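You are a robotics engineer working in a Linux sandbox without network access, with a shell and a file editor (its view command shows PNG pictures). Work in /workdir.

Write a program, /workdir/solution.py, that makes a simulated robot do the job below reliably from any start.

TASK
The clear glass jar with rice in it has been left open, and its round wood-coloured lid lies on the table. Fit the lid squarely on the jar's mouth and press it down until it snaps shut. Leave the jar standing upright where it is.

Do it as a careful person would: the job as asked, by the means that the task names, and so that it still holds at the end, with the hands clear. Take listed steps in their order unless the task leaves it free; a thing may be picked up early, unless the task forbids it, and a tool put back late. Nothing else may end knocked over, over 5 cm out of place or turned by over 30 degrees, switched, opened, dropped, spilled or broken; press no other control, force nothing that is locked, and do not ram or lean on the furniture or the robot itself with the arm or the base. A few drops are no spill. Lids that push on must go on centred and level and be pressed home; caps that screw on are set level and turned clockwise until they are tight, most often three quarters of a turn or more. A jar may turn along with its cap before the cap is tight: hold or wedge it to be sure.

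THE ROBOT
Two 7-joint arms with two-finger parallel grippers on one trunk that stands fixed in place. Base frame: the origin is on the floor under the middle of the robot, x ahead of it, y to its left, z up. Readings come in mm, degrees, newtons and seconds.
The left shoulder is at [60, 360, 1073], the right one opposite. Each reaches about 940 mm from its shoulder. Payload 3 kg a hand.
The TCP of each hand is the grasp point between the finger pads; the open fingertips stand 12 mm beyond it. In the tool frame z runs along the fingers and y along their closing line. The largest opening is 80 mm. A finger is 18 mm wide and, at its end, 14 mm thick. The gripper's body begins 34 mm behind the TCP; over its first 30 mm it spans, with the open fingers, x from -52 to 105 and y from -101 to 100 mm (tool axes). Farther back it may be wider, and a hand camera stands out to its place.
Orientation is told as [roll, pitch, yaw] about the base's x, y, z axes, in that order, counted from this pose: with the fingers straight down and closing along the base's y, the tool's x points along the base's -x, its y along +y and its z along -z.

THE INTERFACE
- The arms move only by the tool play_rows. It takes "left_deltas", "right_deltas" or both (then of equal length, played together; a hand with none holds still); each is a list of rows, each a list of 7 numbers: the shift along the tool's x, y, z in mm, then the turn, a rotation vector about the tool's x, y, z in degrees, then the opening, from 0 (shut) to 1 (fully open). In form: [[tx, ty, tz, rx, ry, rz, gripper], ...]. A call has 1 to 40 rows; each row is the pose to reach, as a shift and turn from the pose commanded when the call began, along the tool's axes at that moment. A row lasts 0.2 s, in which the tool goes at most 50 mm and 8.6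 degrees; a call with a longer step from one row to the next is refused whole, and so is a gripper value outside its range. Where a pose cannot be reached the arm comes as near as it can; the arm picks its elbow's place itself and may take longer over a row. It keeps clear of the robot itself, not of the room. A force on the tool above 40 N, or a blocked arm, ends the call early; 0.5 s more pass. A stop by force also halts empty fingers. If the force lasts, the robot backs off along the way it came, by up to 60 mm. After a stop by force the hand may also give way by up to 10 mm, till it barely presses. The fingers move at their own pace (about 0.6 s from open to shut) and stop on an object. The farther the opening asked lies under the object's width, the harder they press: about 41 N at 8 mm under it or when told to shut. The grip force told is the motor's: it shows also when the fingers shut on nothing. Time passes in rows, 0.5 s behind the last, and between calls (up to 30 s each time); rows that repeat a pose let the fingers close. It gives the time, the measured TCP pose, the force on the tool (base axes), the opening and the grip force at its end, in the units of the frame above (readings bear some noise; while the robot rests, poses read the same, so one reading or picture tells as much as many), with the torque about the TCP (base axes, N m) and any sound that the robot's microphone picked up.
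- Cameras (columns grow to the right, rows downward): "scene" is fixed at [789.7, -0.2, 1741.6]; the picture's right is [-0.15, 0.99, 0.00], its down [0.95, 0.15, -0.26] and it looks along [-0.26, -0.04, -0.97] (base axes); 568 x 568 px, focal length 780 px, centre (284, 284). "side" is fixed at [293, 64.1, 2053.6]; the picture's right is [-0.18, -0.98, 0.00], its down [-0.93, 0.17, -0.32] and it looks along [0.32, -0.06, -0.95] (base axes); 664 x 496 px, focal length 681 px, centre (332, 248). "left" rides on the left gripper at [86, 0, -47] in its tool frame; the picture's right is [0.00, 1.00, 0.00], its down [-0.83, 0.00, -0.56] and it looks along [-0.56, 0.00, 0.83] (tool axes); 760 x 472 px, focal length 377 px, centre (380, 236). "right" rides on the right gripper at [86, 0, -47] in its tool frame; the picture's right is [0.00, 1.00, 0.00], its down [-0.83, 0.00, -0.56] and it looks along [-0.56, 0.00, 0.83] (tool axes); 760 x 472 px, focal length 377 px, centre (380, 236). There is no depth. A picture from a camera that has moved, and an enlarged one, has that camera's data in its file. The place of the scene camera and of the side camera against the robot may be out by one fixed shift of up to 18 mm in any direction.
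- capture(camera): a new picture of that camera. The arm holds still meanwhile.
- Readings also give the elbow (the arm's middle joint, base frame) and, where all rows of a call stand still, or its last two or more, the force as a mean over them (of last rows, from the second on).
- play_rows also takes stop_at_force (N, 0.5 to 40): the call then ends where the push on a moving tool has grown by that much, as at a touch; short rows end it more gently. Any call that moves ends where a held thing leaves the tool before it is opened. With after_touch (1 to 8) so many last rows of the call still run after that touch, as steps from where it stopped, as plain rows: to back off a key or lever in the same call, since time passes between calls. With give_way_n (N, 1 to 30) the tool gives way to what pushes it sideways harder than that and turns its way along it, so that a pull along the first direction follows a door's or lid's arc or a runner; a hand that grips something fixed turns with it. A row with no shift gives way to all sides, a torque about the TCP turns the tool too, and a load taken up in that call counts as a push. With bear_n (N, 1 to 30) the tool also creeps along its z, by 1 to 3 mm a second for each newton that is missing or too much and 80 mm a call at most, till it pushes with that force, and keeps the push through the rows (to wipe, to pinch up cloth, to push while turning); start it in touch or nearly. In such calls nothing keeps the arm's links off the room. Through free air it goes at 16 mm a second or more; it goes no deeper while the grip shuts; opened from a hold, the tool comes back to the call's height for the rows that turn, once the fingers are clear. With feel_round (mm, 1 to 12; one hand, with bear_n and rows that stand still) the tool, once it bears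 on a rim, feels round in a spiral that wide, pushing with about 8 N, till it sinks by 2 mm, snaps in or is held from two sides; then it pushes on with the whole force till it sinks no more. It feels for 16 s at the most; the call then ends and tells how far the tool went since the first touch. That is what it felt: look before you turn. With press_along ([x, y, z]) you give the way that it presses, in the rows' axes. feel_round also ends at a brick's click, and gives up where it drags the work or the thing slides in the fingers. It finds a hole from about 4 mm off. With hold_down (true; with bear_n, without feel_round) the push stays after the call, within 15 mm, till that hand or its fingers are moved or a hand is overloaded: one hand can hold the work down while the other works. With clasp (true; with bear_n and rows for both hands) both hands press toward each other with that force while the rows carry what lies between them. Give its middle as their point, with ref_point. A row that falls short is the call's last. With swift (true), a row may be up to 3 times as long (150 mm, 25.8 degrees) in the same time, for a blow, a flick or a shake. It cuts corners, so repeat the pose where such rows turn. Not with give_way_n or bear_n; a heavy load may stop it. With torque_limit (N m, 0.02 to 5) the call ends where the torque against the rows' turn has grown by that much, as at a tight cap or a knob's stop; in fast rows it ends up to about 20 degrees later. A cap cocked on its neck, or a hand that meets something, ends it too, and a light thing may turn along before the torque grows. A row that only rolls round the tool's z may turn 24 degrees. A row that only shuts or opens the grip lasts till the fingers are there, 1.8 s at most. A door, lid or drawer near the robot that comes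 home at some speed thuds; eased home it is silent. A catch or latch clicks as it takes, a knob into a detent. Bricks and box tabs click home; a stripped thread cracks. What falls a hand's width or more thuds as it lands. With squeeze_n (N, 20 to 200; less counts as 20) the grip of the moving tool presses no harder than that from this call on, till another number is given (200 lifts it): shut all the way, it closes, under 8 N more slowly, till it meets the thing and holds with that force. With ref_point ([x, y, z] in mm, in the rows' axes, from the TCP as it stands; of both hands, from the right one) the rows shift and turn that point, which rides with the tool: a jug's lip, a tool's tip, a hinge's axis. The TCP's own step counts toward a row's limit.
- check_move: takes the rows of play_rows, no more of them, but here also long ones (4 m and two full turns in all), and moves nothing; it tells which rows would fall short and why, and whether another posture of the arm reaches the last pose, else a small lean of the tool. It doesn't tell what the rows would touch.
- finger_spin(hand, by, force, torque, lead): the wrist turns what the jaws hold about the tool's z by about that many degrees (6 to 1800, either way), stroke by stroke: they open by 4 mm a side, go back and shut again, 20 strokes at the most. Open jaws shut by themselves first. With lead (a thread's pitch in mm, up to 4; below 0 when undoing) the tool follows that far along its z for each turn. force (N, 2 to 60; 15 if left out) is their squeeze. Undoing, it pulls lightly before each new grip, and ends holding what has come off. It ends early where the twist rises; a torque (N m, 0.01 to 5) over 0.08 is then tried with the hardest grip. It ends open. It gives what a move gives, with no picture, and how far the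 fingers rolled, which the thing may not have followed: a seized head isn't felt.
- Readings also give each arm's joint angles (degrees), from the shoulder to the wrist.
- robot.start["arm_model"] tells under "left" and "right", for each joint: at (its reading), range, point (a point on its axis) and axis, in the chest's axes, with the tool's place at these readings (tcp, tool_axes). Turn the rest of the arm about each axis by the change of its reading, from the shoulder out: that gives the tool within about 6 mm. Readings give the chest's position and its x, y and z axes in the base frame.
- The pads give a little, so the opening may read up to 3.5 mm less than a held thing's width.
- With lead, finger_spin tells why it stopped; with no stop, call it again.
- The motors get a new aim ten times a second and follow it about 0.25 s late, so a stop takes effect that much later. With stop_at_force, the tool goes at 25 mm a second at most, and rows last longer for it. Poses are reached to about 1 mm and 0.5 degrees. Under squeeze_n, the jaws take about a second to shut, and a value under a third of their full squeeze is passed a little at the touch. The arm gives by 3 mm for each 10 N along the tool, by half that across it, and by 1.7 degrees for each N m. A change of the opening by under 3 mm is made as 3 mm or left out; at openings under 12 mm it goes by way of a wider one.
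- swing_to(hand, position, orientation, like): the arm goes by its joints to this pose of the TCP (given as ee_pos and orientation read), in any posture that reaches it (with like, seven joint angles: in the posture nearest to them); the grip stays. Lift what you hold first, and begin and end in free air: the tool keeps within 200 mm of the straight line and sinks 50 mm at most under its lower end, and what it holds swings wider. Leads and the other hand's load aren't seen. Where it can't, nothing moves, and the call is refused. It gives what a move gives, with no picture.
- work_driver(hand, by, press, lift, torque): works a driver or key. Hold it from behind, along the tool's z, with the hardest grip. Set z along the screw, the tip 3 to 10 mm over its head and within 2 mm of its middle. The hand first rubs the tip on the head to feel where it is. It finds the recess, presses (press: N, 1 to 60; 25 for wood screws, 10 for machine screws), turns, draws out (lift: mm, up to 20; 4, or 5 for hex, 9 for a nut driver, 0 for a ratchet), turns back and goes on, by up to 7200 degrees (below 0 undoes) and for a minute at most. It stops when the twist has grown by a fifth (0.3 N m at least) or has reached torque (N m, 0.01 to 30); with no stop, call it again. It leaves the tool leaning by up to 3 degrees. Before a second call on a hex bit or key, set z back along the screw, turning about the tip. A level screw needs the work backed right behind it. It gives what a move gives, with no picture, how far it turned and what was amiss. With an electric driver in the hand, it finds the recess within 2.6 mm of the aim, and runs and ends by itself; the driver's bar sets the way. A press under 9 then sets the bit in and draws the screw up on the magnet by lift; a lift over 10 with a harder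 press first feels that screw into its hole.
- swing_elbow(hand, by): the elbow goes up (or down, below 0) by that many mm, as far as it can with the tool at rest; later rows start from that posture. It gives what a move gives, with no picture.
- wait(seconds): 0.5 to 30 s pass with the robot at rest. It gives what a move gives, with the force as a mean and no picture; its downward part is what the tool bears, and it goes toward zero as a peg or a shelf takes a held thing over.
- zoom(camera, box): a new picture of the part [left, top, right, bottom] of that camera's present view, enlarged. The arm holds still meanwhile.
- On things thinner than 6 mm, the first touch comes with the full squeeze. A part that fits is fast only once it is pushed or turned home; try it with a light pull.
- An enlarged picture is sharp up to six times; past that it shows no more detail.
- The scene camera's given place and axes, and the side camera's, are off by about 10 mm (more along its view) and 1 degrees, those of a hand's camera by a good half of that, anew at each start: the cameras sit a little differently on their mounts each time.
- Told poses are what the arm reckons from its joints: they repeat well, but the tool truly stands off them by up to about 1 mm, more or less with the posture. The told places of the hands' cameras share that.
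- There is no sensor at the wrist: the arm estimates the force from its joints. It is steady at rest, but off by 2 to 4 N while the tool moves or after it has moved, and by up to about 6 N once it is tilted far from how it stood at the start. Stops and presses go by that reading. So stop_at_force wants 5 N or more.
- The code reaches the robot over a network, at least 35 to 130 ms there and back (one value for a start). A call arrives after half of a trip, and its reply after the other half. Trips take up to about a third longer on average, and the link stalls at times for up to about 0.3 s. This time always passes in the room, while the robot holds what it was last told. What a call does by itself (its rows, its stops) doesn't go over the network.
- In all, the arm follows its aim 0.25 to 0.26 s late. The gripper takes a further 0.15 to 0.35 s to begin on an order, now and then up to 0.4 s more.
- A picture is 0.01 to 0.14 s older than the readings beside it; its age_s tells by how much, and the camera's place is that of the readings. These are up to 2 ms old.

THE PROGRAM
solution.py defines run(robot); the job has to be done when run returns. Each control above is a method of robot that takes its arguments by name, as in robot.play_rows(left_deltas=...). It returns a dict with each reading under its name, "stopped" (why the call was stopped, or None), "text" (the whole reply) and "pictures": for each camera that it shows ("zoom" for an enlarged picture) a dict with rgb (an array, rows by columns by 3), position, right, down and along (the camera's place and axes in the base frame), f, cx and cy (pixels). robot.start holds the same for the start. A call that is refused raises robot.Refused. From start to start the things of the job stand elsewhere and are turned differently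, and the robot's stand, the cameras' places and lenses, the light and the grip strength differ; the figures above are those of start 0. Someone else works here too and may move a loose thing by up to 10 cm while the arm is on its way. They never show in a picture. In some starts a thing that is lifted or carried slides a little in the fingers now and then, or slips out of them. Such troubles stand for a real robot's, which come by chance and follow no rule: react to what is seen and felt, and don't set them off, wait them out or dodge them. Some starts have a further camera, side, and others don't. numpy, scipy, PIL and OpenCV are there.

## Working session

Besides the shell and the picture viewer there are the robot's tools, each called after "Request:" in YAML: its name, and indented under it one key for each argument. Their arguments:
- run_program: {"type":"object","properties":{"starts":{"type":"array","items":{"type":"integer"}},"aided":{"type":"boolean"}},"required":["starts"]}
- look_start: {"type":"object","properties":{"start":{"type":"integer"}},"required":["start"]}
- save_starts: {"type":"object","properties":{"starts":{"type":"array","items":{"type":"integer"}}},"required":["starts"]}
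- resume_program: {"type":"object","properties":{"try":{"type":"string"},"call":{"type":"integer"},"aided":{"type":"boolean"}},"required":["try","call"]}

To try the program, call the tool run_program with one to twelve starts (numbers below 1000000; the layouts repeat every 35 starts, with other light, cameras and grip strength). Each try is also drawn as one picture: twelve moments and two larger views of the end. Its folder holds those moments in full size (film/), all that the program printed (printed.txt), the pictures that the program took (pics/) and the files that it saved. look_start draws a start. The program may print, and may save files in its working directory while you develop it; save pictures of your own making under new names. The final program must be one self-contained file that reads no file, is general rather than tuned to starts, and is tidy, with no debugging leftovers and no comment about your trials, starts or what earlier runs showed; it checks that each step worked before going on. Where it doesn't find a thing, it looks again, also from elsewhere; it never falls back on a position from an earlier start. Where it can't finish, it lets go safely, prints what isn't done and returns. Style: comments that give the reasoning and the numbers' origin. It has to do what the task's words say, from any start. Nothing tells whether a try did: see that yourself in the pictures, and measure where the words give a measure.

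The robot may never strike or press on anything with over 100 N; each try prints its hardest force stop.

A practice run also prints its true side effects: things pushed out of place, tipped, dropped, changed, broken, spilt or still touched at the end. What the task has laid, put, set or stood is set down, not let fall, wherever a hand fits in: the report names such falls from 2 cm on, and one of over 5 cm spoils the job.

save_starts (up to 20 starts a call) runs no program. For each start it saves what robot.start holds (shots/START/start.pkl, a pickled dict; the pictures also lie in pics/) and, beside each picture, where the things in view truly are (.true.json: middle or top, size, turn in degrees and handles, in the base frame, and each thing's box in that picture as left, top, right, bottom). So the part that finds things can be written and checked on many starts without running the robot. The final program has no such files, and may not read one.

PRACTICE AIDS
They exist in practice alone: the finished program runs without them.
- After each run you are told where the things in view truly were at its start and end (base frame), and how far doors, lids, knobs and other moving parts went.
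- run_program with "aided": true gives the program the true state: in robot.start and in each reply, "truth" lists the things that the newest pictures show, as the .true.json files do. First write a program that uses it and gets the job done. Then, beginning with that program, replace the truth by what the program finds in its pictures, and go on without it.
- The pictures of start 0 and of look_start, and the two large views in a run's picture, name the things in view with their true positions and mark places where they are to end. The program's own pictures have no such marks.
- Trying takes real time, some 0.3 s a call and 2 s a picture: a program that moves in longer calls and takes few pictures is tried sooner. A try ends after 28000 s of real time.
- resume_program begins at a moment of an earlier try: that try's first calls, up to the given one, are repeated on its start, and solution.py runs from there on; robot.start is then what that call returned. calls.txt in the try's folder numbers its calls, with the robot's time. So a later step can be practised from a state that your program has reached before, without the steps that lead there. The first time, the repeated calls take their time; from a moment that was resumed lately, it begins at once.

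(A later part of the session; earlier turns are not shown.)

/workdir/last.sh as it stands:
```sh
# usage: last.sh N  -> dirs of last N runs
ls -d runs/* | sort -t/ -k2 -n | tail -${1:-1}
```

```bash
        tips = np.array([
            tcp + axes @ (LEADING_EDGE + [0, side * self.arms.reading[hand + "_finger_gap"] / 2, 0])
            for hand, (tcp, axes) in self.arms.poses().items() for side in (-1, 1)])
        middle = tips.mean(0)
        level, height = (tips - middle)[:, :2], (tips - middle)[:, 2]
        centre = np.linalg.lstsq(2 * level, np.sum(level ** 2, 1), rcond=None)[0]
        if abs(np.linalg.norm(level - centre, axis=1).mean() - CONTACT_RADIUS) > 1.5:
            return None
        slope = np.linalg.lstsq(level, height, rcond=None)[0]
        tilt = np.degrees([slope[1], -slope[0], 0])
        origin = middle + [*centre, slope @ centre] - CLASP_HEIGHT * turn(tilt)[:, 2]
        return np.r_[origin, tilt[:2]]

    # ---- carrying it and setting it in

    def carry(self, centre, facing, lean, speed=70, **options):
        """Move the clasp as a whole, easing in and out so as not to jerk the lid."""
        change = np.r_[centre, facing, lean] - self.hold
        rows = 2 + int(max(np.linalg.norm(change[:3]) / (0.2 * speed), *abs(change[3:]) / 2))
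        parts = np.arange(1, rows + 1) / rows
        holds = self.hold + np.outer(parts - 0.1 * np.sin(2 * np.pi * parts), change)
        done = self.arms.play([clasp(hold[:3], *hold[3:], SPREAD_TIGHT) for hold in holds],
                              **options)
        self.hold = holds[-1]
        if not done or self.felt_lid() is None:
            raise Setback("the lid left the fingertips, or a hand was stopped, while carrying")

    def see_held_lid(self, pictures):
        """It may have slid or tilted between the fingertips, so the pictures decide."""
        felt = self.felt_lid()
        if felt is None or not self.scene.locate(pictures, "lid", felt, [0.6, 0.6, 3, 4, 4]):
            raise Setback("the lid does not show between the fingertips")

    def bring_to_jar(self):
        """Stop 60 mm short of the jar: from there the two cameras see it at
        about right angles to each other, which fixes its place best."""
        scene = self.scene
        height = scene.table + JAR_HEIGHT + 55
        self.carry(at_height(self.hold, height), *self.hold[3:])
        facing, _ = plan_hold(at_height(scene.jar, height))
        short = at_height(scene.jar, height) - 60 * heading(facing)
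        facing, lean = plan_hold(short)
        # The cameras hang 2 mm lower for each further degree of lean, and pass over the jar.
        self.carry(short + 2 * max(lean - 40, 0) * UP, facing, lean)
        pictures = self.look()
        self.see_held_lid(pictures)
        if not scene.locate(pictures, "jar", scene.jar[:2], [6, 6]):
            self.find_jar(pictures)
            raise Setback("the jar does not show where it was")

    def steer_lid(self, goal, **options):
        """Move both hands as one body so that the lid, as last seen, comes level at `goal`."""
        lid, level = self.scene.lid, turn(-self.scene.lid_tilt)
        self.hold[:3] += goal - lid
        return self.arms.glide({hand: (goal + level @ (tcp - lid), level @ axes)
                                for hand, (tcp, axes) in self.arms.aims.items()}, 15, **options)

    def set_in(self):
        """Centre and level the lid over the mouth, lower it onto its seat and let go."""
        scene = self.scene
        over = scene.jar + (JAR_HEIGHT + 18 + CLASP_HEIGHT) * UP
        self.carry(over, *plan_hold(over))
        for _ in range(5):
            pictures = self.look()
            self.see_held_lid(pictures)
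            if not scene.confirm(pictures, "jar"):
                raise Setback("the jar does not show where it was")
            # The seal has 1 mm of play in the mouth.
            if apart(scene.lid, scene.jar) < 1 and np.linalg.norm(scene.lid_tilt) < 1.5:
                break
            self.steer_lid(scene.jar + (JAR_HEIGHT + 6) * UP)
        self.arms.snapped = False
        self.steer_lid(scene.jar + SEAT * UP)
        pictures = self.look()
        self.see_held_lid(pictures)
        if not scene.locate(pictures, "jar", scene.lid[:2], [2, 2]):
            raise Setback("the jar does not show under the lid")
        self.let_go()

    def let_go(self):
        """Relax the arms where they stand, so that they drag nothing, then part
        them.  The robot halts when a held thing leaves a hand, hence the repeats."""
        arms, standing = self.arms, self.arms.poses()
        self.hold = None
        arms.glide(standing, 10)
        parted = {hand: (tcp - 14 * np.cross(axes[:, 1], UP), axes)
                  for hand, (tcp, axes) in standing.items()}
        if not any(arms.glide(parted, 20) for _ in range(3)):
            raise Setback("the hands could not part")

    def lies_square(self):
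        """Look from both sides at how the lid lies on the jar.  With one edge
        of the plug up on the rim it would be 4 mm high and 5 degrees off level."""
        scene, arms = self.scene, self.arms
        centre = scene.jar + (SEAT + CLASP_HEIGHT + 10) * UP
        facing, lean = plan_hold(centre)
        if apart(arms.aims["left"][0], centre) > 100 or arms.aims["left"][0][2] > centre[2] + 50:
            arms.move(clasp(centre + 70 * UP, facing, lean, 100))
        arms.move(clasp(centre, facing, lean, 70), 80)
        if not scene.locate(self.look(), "lid", [*scene.lid, 0, 0], [4, 4, 3, 4, 4]):
            raise Setback("the lid does not show on the jar")
        return scene.lid[2] < scene.table + SEAT + 2.5 and np.linalg.norm(scene.lid_tilt) < 2.5

    def take_again(self):
        print("The lid lies askew on the jar; taking it up again.")
        facing, lean = plan_hold(self.scene.lid + CLASP_HEIGHT * UP)
        self.grip(facing, lean)

    # ---- pressing it home

    def press(self):
        """Press the lid's middle with shut fingers while the other hand watches."""
        scene, arms = self.scene, self.arms
        top = scene.lid + LID_HEIGHT * UP
        how = plan_fingertips([top])
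        if how is None:
            raise Setback("the lid on the jar is out of reach")
        hand, azimuth, lean = how
        watcher, = set(SIDES) - {hand}
        arms.move(clasp(top + 40 * UP, *plan_hold(top), 110))
        inward = -60 * SIDES[watcher]
        arms.move({watcher: hand_pose(top + 25 * UP - 160 * heading(inward), inward, 40)})
        arms.gaps[hand] = 0.0
        arms.move({hand: hand_pose(top + 40 * UP, azimuth, lean, LOWEST_EDGE)})
        arms.move({hand: hand_pose(top + 8 * UP, azimuth, lean, LOWEST_EDGE)}, 50)
        self.check_lid(self.look([watcher]))
        unloaded = arms.force(hand)
        loose = arms.touch(hand, 16)

        # Each 3 mm add about 5 N.  A push fit takes up to 24 N, and the robot stops
        # at 40.  The bending arm also pushes sideways, which could tip the jar;
        # yielding by 0.2 mm/N, about the arm's own give, takes that out.
        for _ in range(10):
            push = arms.force(hand) - unloaded
            if push[2] > (20 if arms.snapped else 30):
                break
            step = np.r_[0.2 * push[:2], -3]
            if not arms.glide(shifted({hand: arms.aims[hand]}, step), 10):
                break
        arms.glide({hand: arms.poses()[hand]}, 20)
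        arms.move(shifted({hand: arms.aims[hand]}, 60 * UP), 80)
        if not arms.snapped:
            raise Setback("no snap was heard")
        if (not scene.locate(self.look([watcher]), "lid", [*scene.lid, 0, 0], [2, 2, 2, 2, 2])
                or scene.lid[2] > loose - LID_HEIGHT + 1.5 or np.linalg.norm(scene.lid_tilt) > 2.5):
            raise Setback("the lid does not show level and home after the snap")

    # ---- leaving

    def withdraw(self):
        """Let go, and lift the hands straight up until all of them is over the jar's top."""
        if self.hold is not None:
            self.let_go()
        clear = self.scene.table + 280
        low = {hand: (at_height(tcp, clear), axes)
               for hand, (tcp, axes) in self.arms.aims.items() if tcp[2] < clear}
        if low:
            self.arms.move(low, 120)

    def leave(self):
        """End with empty hands well away; a lid still held is set down first."""
        if self.felt_lid() is not None and self.taken_from is not None:
            place, posture = self.taken_from[:3], self.taken_from[3:]
            height = self.scene.table + 260
            self.carry(at_height(self.hold, height), *self.hold[3:])
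            self.carry(at_height(place, height), *posture)
            self.carry(place, *posture, stop_at_force=10)
        self.withdraw()
        self.go_to_lookout(*LOOKOUTS[0])


def run(robot):
    job, shut, trouble = Job(robot), False, "the lid could not be placed"
    for _ in range(12):
        try:
            shut = job.attempt()
        except (Setback, robot.Refused) as setback:
            trouble = str(setback)
            print(f"Setback: {trouble}.")
        if shut:
            break
    try:
        job.leave()
    except (Setback, robot.Refused) as setback:
        print(f"While drawing back: {setback}.")
    print("The lid has snapped shut on the jar." if shut
          else f"Not done: the jar is not shut ({trouble}).")
E
cat > dev.py <<'E'


# ======== development logging only ========
import pickle as _pk, sys as _sys, time as _time, functools as _ft
np.set_printoptions(precision=1, suppress=True, linewidth=200)
_D = dict(truth={}, looks=[])
def _log(*a):
    with open('log.txt', 'a') as f: print(*a, file=f)
def _tr():
    return ' '.join(f"{k[:3]}{[round(c) for c in t['centre']]}t{t.get('tilt')}".replace(' ', '') for k, t in _D['truth'].items() if k in ('lid', 'glass storage jar'))
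def _who():
    f = _sys._getframe(2); names = []
    while f:
        if isinstance(f.f_locals.get('self'), Job) and f.f_code.co_name not in ('attempt', '<genexpr>', '<listcomp>', '_look'): names.append(f.f_code.co_name)
        f = f.f_back
    return '/'.join(names[::-1])
class _Robot:
    def __init__(s, r): s.r = r; s.start = r.start; s.Refused = r.Refused
    def __getattr__(s, k): return getattr(s.r, k)
    def capture(s, **k):
        r = s.r.capture(**k); _D['truth'].update({t['name']: t for t in r.get('truth', [])}); return r
_play = Arms.play
def _play2(s, path, **kw):
    ok = _play(s, path, **kw); r = s.reading
    ex = {k: str(v)[:70] for k, v in r.items() if not k.startswith(('left_', 'right_', 'chest', 'left j', 'right j')) and k not in ('text', 'truth', 'pictures', 'clock', 'stopped')}
    _log(f"{r['clock']:5.1f} {_who()}", *[f"{h[0]} {s.poses()[h][0]} e{s.lag(h)} F{s.force(h)} g{r[h+'_finger_gap']}" for h in path[0]], ex or '')
    return ok
Arms.play = _play2
_fit = Scene.fit
def _fit2(s, pic, thing):
    loc = {}
    def prof(f, ev, a):
        if ev == 'return' and f.f_code is _fit.__code__: loc.update(f.f_locals)
    _sys.setprofile(prof)
    try: ok = _fit(s, pic, thing)
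    finally: _sys.setprofile(None)
    t = _D['truth'].get('lid' if thing == 'lid' else 'glass storage jar'); o, R = s.frame(thing, loc['state'])
    err = o + R @ [0, 0, 12.5 if thing == 'lid' else 82] - t['centre'] if t else ''
    _log(f"      FIT {_who()} {thing} {pic['name']} #{pic.get('n')} {'ok' if ok else 'NO'} n={len(loc['points'])} q={loc.get('share', 0):.2f} chi={loc.get('surprise', 0):.1f} {loc['state'][s.PARTS[thing]]} err {err}")
    return ok
Scene.fit = _fit2
_look0 = Job.look
def _look(self, *a):
    P = _look0(self, *a)
    for p in P:
        p['n'] = len(_D['looks'])
        _D['looks'].append(dict(pic={**p, 'rgb': cv2.imencode('.png', p['rgb'], [cv2.IMWRITE_PNG_COMPRESSION, 1])[1]}, tag=_who(), truth=dict(_D['truth']), state=self.scene.state.copy(), cov=self.scene.covariance.copy(), table=self.scene.table))
    _log('      LOOK', _who(), _tr(), 'felt', self.felt_lid(), 'table %.1f' % self.scene.table)
    return P
Job.look = _look
_run = run
def run(robot):
    try: _run(_Robot(robot))
    finally: _pk.dump(_D['looks'], open('data.pkl', 'wb'))
E
cat core.py dev.py > solution.py; python - <<'E'
import core,time,numpy as np
from core import *
for x in(600,700,740,780,820,850,890):
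  for y in(-50,100,250):
    t=time.time(); c=np.array([x,y,1000.]); o=plan_hold(c); print(x,y,o,round(spare_reach(clasp(c,*o,24))),plan_fingertips([c-19*UP]),round(time.time()-t,2))
E
```

```text
600 -50 (0, np.float64(30.0)) 213 ('right', np.int64(0), 0) 0.02
600 100 (0, np.float64(30.0)) 188 ('left', np.int64(0), 0) 0.02
600 250 (0, np.float64(30.0)) 97 ('left', np.int64(0), 0) 0.02
700 -50 (0, np.float64(30.0)) 124 ('right', np.int64(0), 0) 0.02
700 100 (0, np.float64(30.0)) 103 ('left', np.int64(0), 0) 0.02
700 250 (-27, np.float64(35.0)) 60 ('left', np.int64(0), 0) 0.02
740 -50 (0, np.float64(30.0)) 88 ('right', np.int64(0), 5) 0.02
740 100 (0, np.float64(30.0)) 67 ('left', np.int64(0), 0) 0.02
740 250 (-27, np.float64(50.0)) 56 ('left', np.int64(0), 0) 0.02
780 -50 (6, np.float64(30.0)) 63 ('right', np.int64(0), 15) 0.02
780 100 (-15, np.float64(30.0)) 56 ('left', np.int64(0), 10) 0.02
780 250 (-21, np.float64(60.0)) 31 ('left', np.int64(0), 0) 0.02
820 -50 (3, np.float64(55.0)) 56 ('right', np.int64(0), 25) 0.02
820 100 (-9, np.float64(50.0)) 45 ('left', np.int64(0), 20) 0.02
820 250 (-18, np.float64(65.0)) -1 ('left', np.int64(0), 10) 0.02
850 -50 (3, np.float64(60.0)) 32 ('right', np.int64(0), 35) 0.02
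850 100 (-6, np.float64(65.0)) 26 ('left', np.int64(0), 30) 0.02
850 250 (-18, np.float64(65.0)) -26 ('left', np.int64(0), 20) 0.02
890 -50 (3, np.float64(65.0)) -3 ('right', np.int64(15), 35) 0.02
890 100 (-6, np.float64(65.0)) -11 ('left', np.int64(-15), 35) 0.02
890 250 (-15, np.float64(65.0)) -62 ('left', np.int64(0), 30) 0.02
```

Request:
run_program:
  starts: [18,20]
  aided: true

```text
start 18: the program ran to its end; ended at 358 s after 278 calls; force stops 0; side effects: none; picture: runs/011_start18/film.png
truly, at the start (base frame, mm): glass storage jar middle [654.0, 173.0, 882.0], turned 20.0 degrees; lid middle [700.0, -120.0, 813.0], turned -90.0 degrees
truly, at the end (base frame, mm): glass storage jar middle [654.0, 173.0, 882.0], turned 20.0 degrees; lid middle [702.0, -126.0, 813.0], turned -92.0 degrees
truly, parts that move: left soft finger tip turns from 0 (shut) to 40 (open) degrees: -0 at the start, -0 to -0 on the way, -0 at the end; left soft finger upper link turns from 0 (shut) to 40 (open) degrees: -0.1 at the start, -0.1 to -0.1 on the way, -0.1 at the end
Setback: a hand was stopped on its way.
Setback: a hand was stopped on its way.
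Setback: a hand was stopped on its way.
Setback: a hand was stopped on its way.
Setback: a hand was stopped on its way.
Setback: a hand was stopped on its way.
Setback: a hand was stopped on its way.
Setback: a hand was stopped on its way.
Setback: a hand was stopped on its way.
Setback: a hand was stopped on its way.
Setback: a hand was stopped on its way.
Setback: a hand was stopped on its way.
Not done: the jar is not shut (a hand was stopped on its way).

start 20: the program ran to its end; ended at 91 s after 73 calls; force stops 0; side effects: none; picture: runs/011_start20/film.png
truly, at the start (base frame, mm): glass storage jar middle [735.0, -13.0, 882.0], turned 77.0 degrees; lid middle [700.0, -170.0, 813.0], turned -90.0 degrees
truly, at the end (base frame, mm): glass storage jar middle [735.0, -13.0, 882.0], turned 77.0 degrees; lid middle [734.0, -13.0, 968.0], turned -138.0 degrees
truly, parts that move: left soft finger tip turns from 0 (shut) to 40 (open) degrees: -0 at the start, -0 to -0 on the way, -0 at the end; left soft finger upper link turns from 0 (shut) to 40 (open) degrees: -0.1 at the start, -0.1 to -0.1 on the way, -0.1 at the end; left soft finger lower link turns from 0 (shut) to 40 (open) degrees: -0.1 at the start, -0.1 to -0.1 on the way, -0.1 at the end
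The lid has snapped shut on the jar.
```

```bash
cd /workdir && for d in $(bash last.sh 1); do sed 's/  */ /g' $d/log.txt | cut -c1-220; done
```

```text
 2.0 survey/go_to_lookout l [ 519.5 169.2 1130.2] e[-0.5 -0.8 0.2] F[-0.5 -1.2 2. ] g75.9 r [ 519.7 -169. 1130.6] e[-0.3 1. 0.6] F[ 1.1 -0.7 0.2] g75.9 
 LOOK survey gla[735,-13,882]t0 lid[700,-170,813]t0 felt None table 800.0
 FIT survey/find_jar jar left #0 ok n=108 q=0.78 chi=1.3 [734.9 -16. ] err [-0.1 -3. 0. ]
 FIT survey/find_jar jar right #1 ok n=108 q=0.83 chi=0.1 [735.1 -15.7] err [ 0.1 -2.7 0. ]
 FIT survey/find_lid lid left #0 ok n=104 q=0.81 chi=1.6 [ 703.4 -177. 793.8 0.1 -0. ] err [ 3.4 -7.1 -6.7]
 FIT survey/find_lid lid right #1 ok n=90 q=0.92 chi=7.3 [ 699.8 -173.2 800.1 0.4 0.2] err [-0.2 -3.2 -0.4]
 4.9 slide_if_needed r [ 704.3 -168.6 1029.3] e[0.6 0.6 0.2] F[-0.5 0.4 -0.8] g75.9 
 LOOK slide_if_needed gla[735,-13,882]t0 lid[700,-170,813]t0 felt None table 800.0
 FIT slide_if_needed/check_lid lid left #2 ok n=100 q=0.79 chi=0.3 [ 699.8 -173.5 800. 0.4 0.1] err [-0.2 -3.6 -0.5]
 FIT slide_if_needed/check_lid lid right #3 ok n=57 q=0.98 chi=0.9 [ 699.8 -171.3 801. 0.5 0.1] err [-0.2 -1.4 0.5]
 12.6 slide_if_needed r [ 703.6 -167. 855.2] e[-0.2 0.3 0.3] F[-0.4 -0.2 -0.3] g39.9 
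 15.8 slide_if_needed r [ 703.6 -166.8 839.5] e[0. 0. 0.] F[ 0.1 -0.8 -1.2] g39.9 {'stopped in row 13 (right hand)': 'the force on the tool changed by as much as was asked; the commanded p'}
 16.8 slide_if_needed r [ 703.6 -166.7 839.3] e[0. 0.1 2.8] F[-1.5 -1.3 4.5] g39.9 
 19.5 slide_if_needed r [ 691.9 -214.1 839.3] e[1.2 1. 3.8] F[0.8 1.5 5.8] g39.9 
 22.3 withdraw r [ 690.6 -215.6 1079.1] e[-0.1 -0.5 -0.9] F[ 0.4 -0.1 -1.3] g39.9 
 24.0 survey/go_to_lookout l [ 519.9 169.4 1130. ] e[-0.1 -0.6 0. ] F[0.8 0.3 0.8] g75.9 r [ 520.8 -170.6 1129.1] e[ 0.8 -0.6 -0.9] F[ 1.2 0.3 -2.1] g75.9 
 LOOK survey gla[735,-13,882]t0 lid[688,-218,813]t0 felt None table 800.0
 FIT survey/find_jar jar left #4 ok n=108 q=0.84 chi=0.1 [733.4 -13.2] err [-1.6 -0.2 0. ]
 FIT survey/find_jar jar right #5 ok n=108 q=0.80 chi=1.3 [734.5 -14.3] err [-0.5 -1.3 0. ]
 FIT survey/find_lid lid left #4 ok n=94 q=0.78 chi=0.3 [ 689.3 -222.7 798.8 0.1 0.1] err [ 1.3 -4.7 -1.7]
 FIT survey/find_lid lid right #5 ok n=90 q=0.93 chi=3.4 [ 687.3 -218.5 801.6 0.2 0.2] err [-0.6 -0.5 1.1]
 28.9 pick_up l [ 595.2 -153.4 1014. ] e[ 1.1 -0.2 -0. ] F[ 1. -1.1 -0.1] g75.9 r [ 753.5 -311.1 1013.8] e[ 0.9 0.6 -0.2] F[-1.6 -0.1 -1.3] g75.9 
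 LOOK pick_up gla[735,-13,882]t0 lid[688,-218,813]t0 felt None table 800.0
 FIT pick_up/check_lid lid left #6 ok n=90 q=0.80 chi=6.7 [ 691.2 -217.8 799. 0.3 0.3] err [ 3.3 0.2 -1.5]
 FIT pick_up/check_lid lid right #7 ok n=90 q=0.73 chi=4.8 [ 688.2 -216.5 800.1 0.3 0.3] err [ 0.2 1.5 -0.4]
 FIT pick_up jar left #6 ok n=54 q=0.93 chi=2.6 [733.7 -11.8] err [-1.3 1.2 0. ]
 FIT pick_up jar right #7 ok n=108 q=0.65 chi=0.4 [734.2 -12. ] err [-0.8 1. 0. ]
 30.3 pick_up l [ 641.4 -182.6 1011.9] e[ 0.4 0.6 -0.3] F[-0.6 0.7 0.7] g75.9 r [ 721.6 -264.2 1012.4] e[ 0.2 -0.5 0.2] F[-1.1 0. -0.6] g75.9 
 34.4 pick_up l [ 641.6 -182.4 922. ] e[ 0.6 0.8 -0.2] F[-1.4 -0.6 2.9] g75.9 r [ 721.6 -264.1 921.9] e[ 0.2 -0.4 -0.3] F[-1.3 1. 0.3] g75.9 
 LOOK pick_up gla[735,-13,882]t0 lid[688,-218,813]t0 felt None table 800.0
 FIT pick_up/check_lid lid left #8 ok n=104 q=0.96 chi=1.7 [ 688.3 -216.4 799. 0.3 0.2] err [ 0.3 1.6 -1.5]
 FIT pick_up/check_lid lid right #9 ok n=104 q=0.89 chi=2.1 [ 688. -216.4 799.2 0.3 0.2] err [ 0. 1.6 -1.3]
 FIT pick_up jar left #8 NO n=0 q=0.00 chi=0.0 [734. -12.] err [-1. 1. 0.]
 FIT pick_up jar right #9 ok n=76 q=0.62 chi=0.5 [734.3 -12. ] err [-0.7 1. 0. ]
 37.9 pick_up l [ 641.6 -182.8 856.4] e[ 0.9 0.4 -0.5] F[ 1.1 -1.2 1.4] g75.9 r [ 721.4 -263.8 856.6] e[ 0.2 -0.2 -0.3] F[ 0.3 0.6 -0.1] g75.9 
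 LOOK pick_up gla[735,-13,882]t0 lid[688,-218,813]t0 felt None table 800.0
 FIT pick_up/check_lid lid left #10 ok n=112 q=0.84 chi=3.7 [ 687.9 -216.4 799.1 0.1 0.1] err [-0.1 1.6 -1.4]
 FIT pick_up/check_lid lid right #11 ok n=118 q=0.91 chi=5.4 [ 687.6 -216.4 799.1 0.2 0.3] err [-0.3 1.6 -1.4]
 39.3 pick_up r [ 695.8 -227.5 851.2] e[ 0.3 0.2 -0.2] F[ 0.6 -0.5 -0.4] g75.9 
 41.8 pick_up r [ 696.2 -227.9 840.5] e[0. 0. 0.] F[-0.6 -0.3 0.8] g75.9 {'stopped in row 10 (right hand)': 'the force on the tool changed by as much as was asked; the commanded p'}
 42.7 pick_up r [ 696.4 -227.9 840.4] e[0.2 0. 2.9] F[-2.8 -0.7 6.6] g75.9 
 43.7 pick_up r [ 696.2 -227.9 846.9] e[ 0. 0. -0.6] F[ 0.1 -0.3 -1.2] g75.9 
 44.8 pick_up l [ 641.9 -182.5 847.5] e[ 1.6 0.7 -0.4] F[-1.2 -1.2 2.3] g75.9 r [ 720.5 -263.3 847.7] e[-0.3 0.4 -0.2] F[-1.7 0.8 0.1] g75.9 
 46.3 pick_up/grip l [ 641.5 -182.2 822.5] e[ 1.2 1. -0.4] F[-0.6 -0.4 1.6] g75.9 r [ 720.7 -263.6 822.7] e[-0.1 0.1 -0.2] F[-0.1 0.1 -0.2] g75.9 
 48.3 pick_up/grip l [ 654.2 -192. 821.2] e[-2.4 2.7 -1.7] F[-11.4 9.5 3.9] g77.1 r [ 713.9 -253.7 825.5] e[ 4.6 -6.3 2.6] F[ 11.3 -10.4 -1.1] g77.1 
 LOOK pick_up gla[735,-13,882]t0 lid[690,-217,814]t2 felt [ 690.7 -217.9 800.9 -2.6 -3. ] table 800.5
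 FIT pick_up lid left #12 ok n=120 q=0.91 chi=5.7 [ 690.6 -217.8 800.6 -1.2 -1.6] err [ 0.2 -0.5 -1. ]
 FIT pick_up lid right #13 ok n=111 q=0.85 chi=0.2 [ 690.6 -217.7 800.6 -1.2 -1.7] err [ 0.2 -0.5 -0.9]
 52.3 bring_to_jar/carry l [ 653.8 -192.8 1022.2] e[-2.8 1.9 -3.2] F[-11. 8.7 -2.6] g77.1 r [ 713.5 -254.3 1027.8] e[ 4.2 -6.9 2.4] F[ 12.4 -10.2 -0.2] g77.4 
 57.8 bring_to_jar/carry l [ 670.1 30.7 1025.9] e[2.6 5.6 0.5] F[-2.3 10.3 2.1] g77.4 r [ 669.6 -55.7 1024.7] e[ 2.1 -6.4 -0.7] F[ 1.3 -10.5 -0.9] g77.4 
 LOOK bring_to_jar gla[735,-13,882]t0 lid[678,-12,1016]t2 felt [ 678. -12.2 1002.8 1.1 -0.1] table 800.5
 FIT bring_to_jar/see_held_lid lid left #14 ok n=131 q=0.92 chi=2.8 [ 678.4 -12.3 1001.9 2.8 -1.2] err [ 0.1 -0.9 -1.6]
 FIT bring_to_jar/see_held_lid lid right #15 ok n=125 q=0.78 chi=11.1 [ 678.3 -12.5 1002.5 3.3 -1. ] err [ 0.1 -1.2 -1. ]
 FIT bring_to_jar jar left #14 ok n=108 q=1.00 chi=0.1 [733.9 -12.4] err [-1.1 0.6 0.5]
 FIT bring_to_jar jar right #15 ok n=108 q=0.98 chi=1.1 [734.2 -12.5] err [-0.8 0.5 0.5]
 59.9 set_in/carry l [ 730. 30.7 1005.5] e[2.3 6. 0.6] F[-2.7 10.8 0.4] g77.4 r [ 729.5 -55.7 1005.1] e[ 1.8 -6. 0.2] F[ -0.4 -10.2 -0.3] g77.1 
 LOOK set_in gla[735,-13,882]t0 lid[738,-12,996]t2 felt [737.8 -12.3 982.8 0.4 -0.1] table 800.5
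 FIT set_in/see_held_lid lid left #16 ok n=127 q=0.89 chi=0.4 [737.6 -12.3 982.9 1.4 -0.3] err [-0.4 -0.6 -0.6]
 FIT set_in/see_held_lid lid right #17 ok n=110 q=0.95 chi=2.2 [737.5 -12.1 982.2 1.5 -0.2] err [-0.5 -0.4 -1.3]
 FIT set_in jar left #16 ok n=108 q=0.99 chi=0.1 [734.6 -12.8] err [-0.4 0.2 0.5]
 FIT set_in jar right #17 ok n=108 q=0.97 chi=0.5 [734.7 -12.7] err [-0.3 0.3 0.5]
 61.8 set_in/steer_lid l [727.4 30.6 992. ] e[ 2.4 5.9 -0.2] F[-1.1 9.4 0.7] g77.4 r [726.7 -56. 993.9] e[ 1.7 -6.2 -0.3] F[ 0.4 -10.7 0.8] g77.1 
 LOOK set_in gla[735,-13,882]t0 lid[735,-13,984]t0 felt [735.1 -13.1 970.5 -1.2 0.1] table 800.5
 FIT set_in/see_held_lid lid left #18 ok n=130 q=0.88 chi=2.6 [735.6 -13.2 969.5 1.5 -0.8] err [ 0.4 -0.5 -2. ]
 FIT set_in/see_held_lid lid right #19 ok n=126 q=0.76 chi=7.5 [735.4 -13.3 970.3 1.6 -0.7] err [ 0.2 -0.7 -1.2]
 FIT set_in jar left #18 ok n=108 q=1.00 chi=0.4 [734.4 -12.6] err [-0.6 0.4 0.5]
 FIT set_in jar right #19 ok n=108 q=0.98 chi=0.6 [734.5 -12.5] err [-0.5 0.5 0.5]
 62.9 set_in/steer_lid l [727. 32.1 991.9] e[2.7 6. 0.4] F[-0.1 9.5 0.6] g77.1 r [726.3 -54.4 995.5] e[ 1.9 -6.1 -0. ] F[ 0.3 -11. -0.6] g77.4 
 LOOK set_in gla[735,-13,882]t0 lid[735,-11,984]t1 felt [734.5 -12.2 971.2 -2. 0.7] table 800.5
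 FIT set_in/see_held_lid lid left #20 ok n=131 q=0.89 chi=1.3 [734.8 -12.3 970.5 -0.3 -0.2] err [-0.2 -1.2 -1. ]
 FIT set_in/see_held_lid lid right #21 ok n=126 q=0.79 chi=4.1 [734.7 -12.4 970.7 -0. -0.1] err [-0.3 -1.4 -0.8]
 FIT set_in jar left #20 ok n=108 q=0.99 chi=0.4 [734.3 -12.4] err [-0.7 0.6 0.5]
 FIT set_in jar right #21 ok n=108 q=1.00 chi=0.6 [734.4 -12.5] err [-0.6 0.5 0.5]
 65.0 set_in/steer_lid l [726.7 31.8 976.7] e[ 2.7 5.8 -0.2] F[-0.9 10.5 2.1] g77.1 r [725.6 -54.6 980.9] e[ 1.5 -6.2 -0. ] F[ 1.8 -9.4 0.1] g77.4 
 LOOK set_in gla[735,-13,882]t0 lid[734,-12,969]t2 felt [734. -12.6 956.3 -2.6 0.7] table 800.5
 FIT set_in/see_held_lid lid left #22 ok n=131 q=0.85 chi=2.1 [734.4 -12.7 956. -0.3 -0.4] err [ 0.4 -0.6 -0.5]
 FIT set_in/see_held_lid lid right #23 ok n=126 q=0.84 chi=5.5 [734.3 -12.8 956.2 -0.1 -0.4] err [ 0.2 -0.8 -0.3]
 FIT set_in jar left #22 ok n=108 q=0.98 chi=0.5 [733.4 -12.2] err [-1.6 0.8 0.5]
 FIT set_in jar right #23 ok n=108 q=0.98 chi=1.0 [733.8 -11.9] err [-1.2 1.1 0.5]
 66.7 set_in/let_go l [727.3 32.6 976.2] e[ 0.6 0.8 -0.5] F[-3. 0.7 2.6] g76.2 r [726.2 -55.7 980.8] e[ 0.6 -1.1 -0.1] F[ 2.5 -2.5 -1.6] g76.2 
 67.5 set_in/let_go l [725.8 38.6 977.2] e[0. 0. 0.] F[ 0. -0.9 2.3] g75.9 r [724. -61. 981.] e[0. 0. 0.] F[-0.4 0.1 -1.7] g75.9 {'stopped in row 3 (left hand)': 'the held thing left the tool; the commanded pose is now t
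 68.5 set_in/let_go l [724.4 45.7 976.7] e[0.2 0.1 0. ] F[ 0.2 -0.7 2.4] g75.9 r [722.9 -67.6 980.8] e[-0. 0.7 -0.1] F[ 0. 0.9 -1.2] g75.9 
 69.4 lies_square l [720. 70.8 987.9] e[ 0.8 0.1 -0.6] F[-1.5 0.3 1.1] g75.9 r [719.1 -94.8 988.4] e[-0.1 -0.4 -0.1] F[ 0.8 0.6 -1.3] g75.9 
 LOOK lies_square gla[735,-13,882]t0 lid[734,-13,968]t0 felt None table 800.5
 FIT lies_square lid left #24 ok n=142 q=0.95 chi=0.2 [733.5 -13.6 955.2 0.1 0.3] err [-0.5 -0.6 -0.3]
 FIT lies_square lid right #25 ok n=148 q=0.61 chi=4.6 [733.3 -12.5 954.6 0.2 0.4] err [-0.6 0.4 -0.9]
 70.7 press l [ 712.2 108.9 1025.1] e[ 0.4 -0.5 -0.4] F[-0.6 -1.6 0.9] g75.9 r [ 711.5 -134.6 1024.6] e[-0.3 -0.2 -0.9] F[ 1.3 -0.6 -0.9] g75.9 
 72.0 press l [ 653.5 125.8 1005.2] e[ 0.2 -0.2 0.6] F[ 0.5 -1.2 1. ] g75.9 
 75.0 press r [ 739.7 -12.3 1032.7] e[-0.4 0.2 -0.3] F[ 0.4 -0.6 -2.2] g0.0 
 76.4 press r [ 740.2 -12.2 1000.8] e[ 0.1 0.3 -0.2] F[0.8 0.2 0.2] g0.0 
 LOOK press gla[735,-13,882]t0 lid[734,-13,968]t0 felt None table 800.5
 FIT press/check_lid lid left #26 ok n=150 q=0.95 chi=1.0 [733.3 -12.6 954.8 0.1 0.4] err [-0.6 0.4 -0.7]
 78.8 press r [739.8 -12.4 994.4] e[0. 0. 0.] F[ 0. -1.1 0.7] g0.0 {'heard': 'snap', 'stopped in row 9 (right hand)': 'the force on the tool changed by as much as was asked; the commanded p'}
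 79.8 press r [739.9 -12.4 994.3] e[0.1 0. 2.9] F[ 0.2 -1.4 4.7] g0.0 
 80.9 press r [739.9 -12.4 994.3] e[0.2 0.3 5.9] F[-0.5 -2.6 8.9] g0.0 
 81.8 press r [739.9 -12.5 994.3] e[0.5 0.8 8.9] F[ 0.4 -0.9 13.1] g0.0 
 82.8 press r [739.9 -12.5 994.3] e[ 0.6 1. 11.9] F[-0.3 -1.2 17.2] g0.0 
 83.7 press r [739.9 -12.4 994.3] e[ 0.8 1.4 14.9] F[-1.2 -2.1 21.7] g0.0 
 85.0 press r [739.9 -12.4 994.4] e[0. 0. 0.1] F[ 0.2 -0.5 0.3] g0.0 
 86.4 press r [ 740.3 -12.7 1053.9] e[ 0.4 -0.3 -0.4] F[-0.7 -0.1 -0.3] g0.0 
 LOOK press gla[735,-13,882]t0 lid[734,-13,968]t0 felt None table 800.5
 FIT press lid left #27 ok n=148 q=0.93 chi=0.2 [733.1 -12.6 955.4 -0.5 0.1] err [-0.9 0.5 -0.1]
 88.1 leave/withdraw l [ 653.1 125.6 1081.1] e[-0.2 -0.4 0.6] F[-2.1 0. 1.7] g75.9 r [ 740.1 -12.5 1080.7] e[ 0.2 -0.1 0.2] F[-0.5 0. -0.8] g0.0 
 91.2 leave/go_to_lookout l [ 521.1 170.4 1129.4] e[ 1.1 0.4 -0.6] F[-0.8 -0.8 3.3] g75.9 r [ 521.5 -169.8 1130. ] e[1.5 0.2 0. ] F[ 0.6 -0.1 -1.3] g75.6 
```

```bash
cd /workdir && grep -B1 "stopped" runs/011_start18/log.txt | sed 's/  */ /g' | cut -c1-230 | head -14; grep -c "NO n" runs/011_start18/log.txt; grep stopped runs/011_start18/log.txt | sed 's/  */ /g' | awk '{print $2, $4,$5,$6,$7}' | head -30
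```

```text
 17.9 pick_up r [ 705.1 -151.6 852.6] e[ 0.1 -0.2 -0.2] F[ 2.5 -1.5 -1.7] g75.9 
 20.4 pick_up r [ 705.1 -152.1 840.6] e[0. 0. 0.] F[ 2.1 -0.9 -0.7] g75.9 {'stopped in row 10 (right hand)': 'the force on the tool changed by as much as was asked; the commanded p'}
--
 23.6 pick_up l [660.6 -96.7 848.2] e[ 0.4 -0.3 0.5] F[1.6 0.5 0.3] g75.9 r [ 722.1 -190.5 847.2] e[-0.1 1.4 -0.5] F[ 1.5 1.3 -0.7] g75.9 
 25.1 pick_up/grip l [661.1 -96.7 838.3] e[0. 0. 0.] F[ 1.2 -0.3 2. ] g76.2 r [ 721.5 -190.8 832.8] e[0. 0. 0.] F[ 2. -0.1 -2. ] g75.9 {'stopped in row 1 (left hand)': 'the force on the tool changed by as much as was asked; the co
--
 47.8 pick_up r [ 704. -152.2 850.9] e[ 0.8 -0.3 0.6] F[ 1.6 -0.7 -1.7] g75.9 
 50.1 pick_up r [ 704.4 -151.6 840.5] e[0. 0. 0.] F[ 1.8 -0.5 1.4] g75.9 {'stopped in row 9 (right hand)': 'the force on the tool changed by as much as was asked; the commanded p'}
--
 53.3 pick_up l [660.2 -94.2 846.6] e[-1.1 0.4 -0.9] F[ 1. -0.5 1. ] g75.9 r [ 718.3 -193.7 847.2] e[ 0.1 -0.5 -0.3] F[ 3.2 -0.9 -0.2] g75.9 
 54.8 pick_up/grip l [660.8 -94.6 837.5] e[0. 0. 0.] F[-0.7 0. 0.4] g76.2 r [ 717.7 -193.4 832.1] e[0. 0. 0.] F[ 1.7 1.5 -1.9] g75.9 {'stopped in row 1 (left hand)': 'the force on the tool changed by as much as was asked; the comm
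--
 77.2 pick_up r [ 704.1 -153.2 849.9] e[ 0.7 -1. 1. ] F[ 1.9 -0.9 -1.8] g75.9 
 79.5 pick_up r [ 704.3 -152.9 840.7] e[0. 0. 0.] F[ 2.5 -1.6 0.8] g75.9 {'stopped in row 9 (right hand)': 'the force on the tool changed by as much as was asked; the commanded p'}
165
pick_up [ 705.1 -152.1 840.6]
pick_up/grip [661.1 -96.7 838.3] e[0.
pick_up [ 704.4 -151.6 840.5]
pick_up/grip [660.8 -94.6 837.5] e[0.
pick_up [ 704.3 -152.9 840.7]
pick_up/grip [661.6 -94.9 837.9] e[0.
pick_up [ 709.1 -152.3 840.3]
pick_up/grip [ 658.8 -102.8 838.8]
pick_up [ 705.3 -152. 840.5]
pick_up/grip [663.4 -96.5 838. ]
pick_up [ 712. -154.1 840.4]
pick_up/grip [ 660.2 -102.6 838.3]
pick_up [ 706.8 -154.5 840.9]
pick_up/grip [662.6 -97.9 839. ]
pick_up [ 705.9 -155. 840.2]
pick_up/grip [663.4 -97.4 838.2] e[0.
pick_up [ 705.9 -155.1 840.6]
pick_up/grip [663.3 -97.8 838.2] e[0.
pick_up [ 706.2 -155.3 840.5]
pick_up/grip [663. -98.8 837.9] e[0.
pick_up [ 711.5 -155.1 840.6]
pick_up/grip [ 659.4 -105.6 839.
pick_up [ 706. -156.4 840.7]
pick_up/grip [663.5 -98.6 837.4] e[0.
```

```bash
cd /workdir && grep FIT runs/011_start18/log.txt | sed 's/  */ /g' | cut -c1-230 | head -24; cat > show.py <<'E'
import pickle,sys,cv2,numpy as np
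import core
def load(d):
    D=pickle.load(open(d+'/data.pkl','rb'))
    for x in D: x['pic']['rgb']=cv2.imdecode(x['pic']['rgb'],1)
    return D
if __name__=='__main__':
    D=load(sys.argv[1]); idx=[int(a) for a in sys.argv[2:]]; ims=[]; W=760 if len(idx)<=4 else 506; C=2 if len(idx)<=4 else 3
    for i in idx:
        d=D[i]; im=d['pic']['rgb'].copy()
        im=cv2.resize(im,(W,W*472//760),interpolation=cv2.INTER_AREA); cv2.putText(im,f"{i} {d['tag']} {d['pic']['name']}",(5,18),0,.6,(0,255,0),2); ims.append(im)
    while len(ims)%C: ims.append(ims[0]*0)
    cv2.imwrite('pics/a.png',np.vstack([np.hstack(ims[i:i+C]) for i in range(0,len(ims),C)])[...,::-1])
E
python show.py runs/011_start18 0 1 2 3 4 5
```

```text
 FIT survey/find_jar jar left #0 ok n=108 q=0.56 chi=11.0 [614.9 178.7] err [-39.1 5.7 0. ]
 FIT survey/find_jar jar right #1 ok n=91 q=0.66 chi=8.1 [622. 173.2] err [-32. 0.2 0. ]
 FIT survey/find_lid lid left #0 ok n=90 q=0.86 chi=18.6 [ 715.5 -129.3 802.2 0.3 0.1] err [15.5 -9.4 1.7]
 FIT survey/find_lid lid right #1 NO n=90 q=0.02 chi=1.7 [ 713.3 -129.8 799. 0.3 0.2] err [13.3 -9.8 -1.5]
 FIT pick_up/check_lid lid left #2 ok n=90 q=0.81 chi=6.2 [ 706.8 -130.3 801.7 0.2 -0.1] err [ 6.8 -10.4 1.2]
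 FIT pick_up/check_lid lid right #3 NO n=90 q=0.81 chi=25.8 [ 699.8 -139.3 800.8 0.3 0.1] err [ -0.2 -19.3 0.3]
 FIT pick_up jar left #2 NO n=0 q=0.00 chi=0.0 [614. 177.8] err [-40. 4.8 0. ]
 FIT pick_up jar right #3 NO n=108 q=0.33 chi=0.1 [613.5 178.5] err [-40.5 5.5 0. ]
 FIT pick_up/find_jar jar left #2 NO n=0 q=0.00 chi=0.0 [675. 183.] err [21. 10. 0.]
 FIT pick_up/find_jar jar right #3 NO n=108 q=0.31 chi=5.5 [644.9 197.1] err [-9.1 24.1 0. ]
 FIT pick_up/find_jar jar left #2 NO n=0 q=0.00 chi=0.0 [648. 99.] err [ -6. -74. 0.]
 FIT pick_up/find_jar jar right #3 ok n=108 q=0.56 chi=3.8 [638.3 125.6] err [-15.7 -47.4 0. ]
 FIT pick_up/check_lid lid left #4 ok n=104 q=0.96 chi=4.0 [ 706. -129.6 801. 0.2 -0.1] err [ 5.9 -9.6 0.5]
 FIT pick_up/check_lid lid right #5 NO n=104 q=0.97 chi=26.5 [ 699.8 -138.6 800.1 0.3 0.2] err [ -0.2 -18.7 -0.4]
 FIT pick_up jar left #4 NO n=0 q=0.00 chi=0.0 [638. 125.1] err [-16. -47.9 0. ]
 FIT pick_up jar right #5 NO n=108 q=0.53 chi=2.2 [638.6 127.4] err [-15.4 -45.6 0. ]
 FIT pick_up/find_jar jar left #4 NO n=0 q=0.00 chi=0.0 [675. 186.] err [21. 13. 0.]
 FIT pick_up/find_jar jar right #5 NO n=108 q=0.39 chi=5.9 [678.9 151.2] err [ 24.9 -21.8 0. ]
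 FIT pick_up/find_jar jar left #4 NO n=0 q=0.00 chi=0.0 [660. 75.] err [ 6. -98. 0.]
 FIT pick_up/find_jar jar right #5 NO n=108 q=0.53 chi=15.4 [639.8 128. ] err [-14.2 -45. 0. ]
 FIT pick_up/check_lid lid left #6 ok n=116 q=0.73 chi=5.0 [ 705.1 -129.1 801.5 0.1 0.1] err [ 5.2 -9.1 1. ]
 FIT pick_up/check_lid lid right #7 ok n=120 q=0.88 chi=24.2 [ 699.6 -138.7 800.4 0.4 0.2] err [ -0.4 -18.8 -0.1]
 FIT survey/find_jar jar left #8 ok n=108 q=0.83 chi=0.9 [661.6 154.8] err [ 7.6 -18.2 0.3]
 FIT survey/find_jar jar right #9 NO n=108 q=0.12 chi=11.8 [663.4 152.9] err [ 9.4 -20.1 0.3]
```

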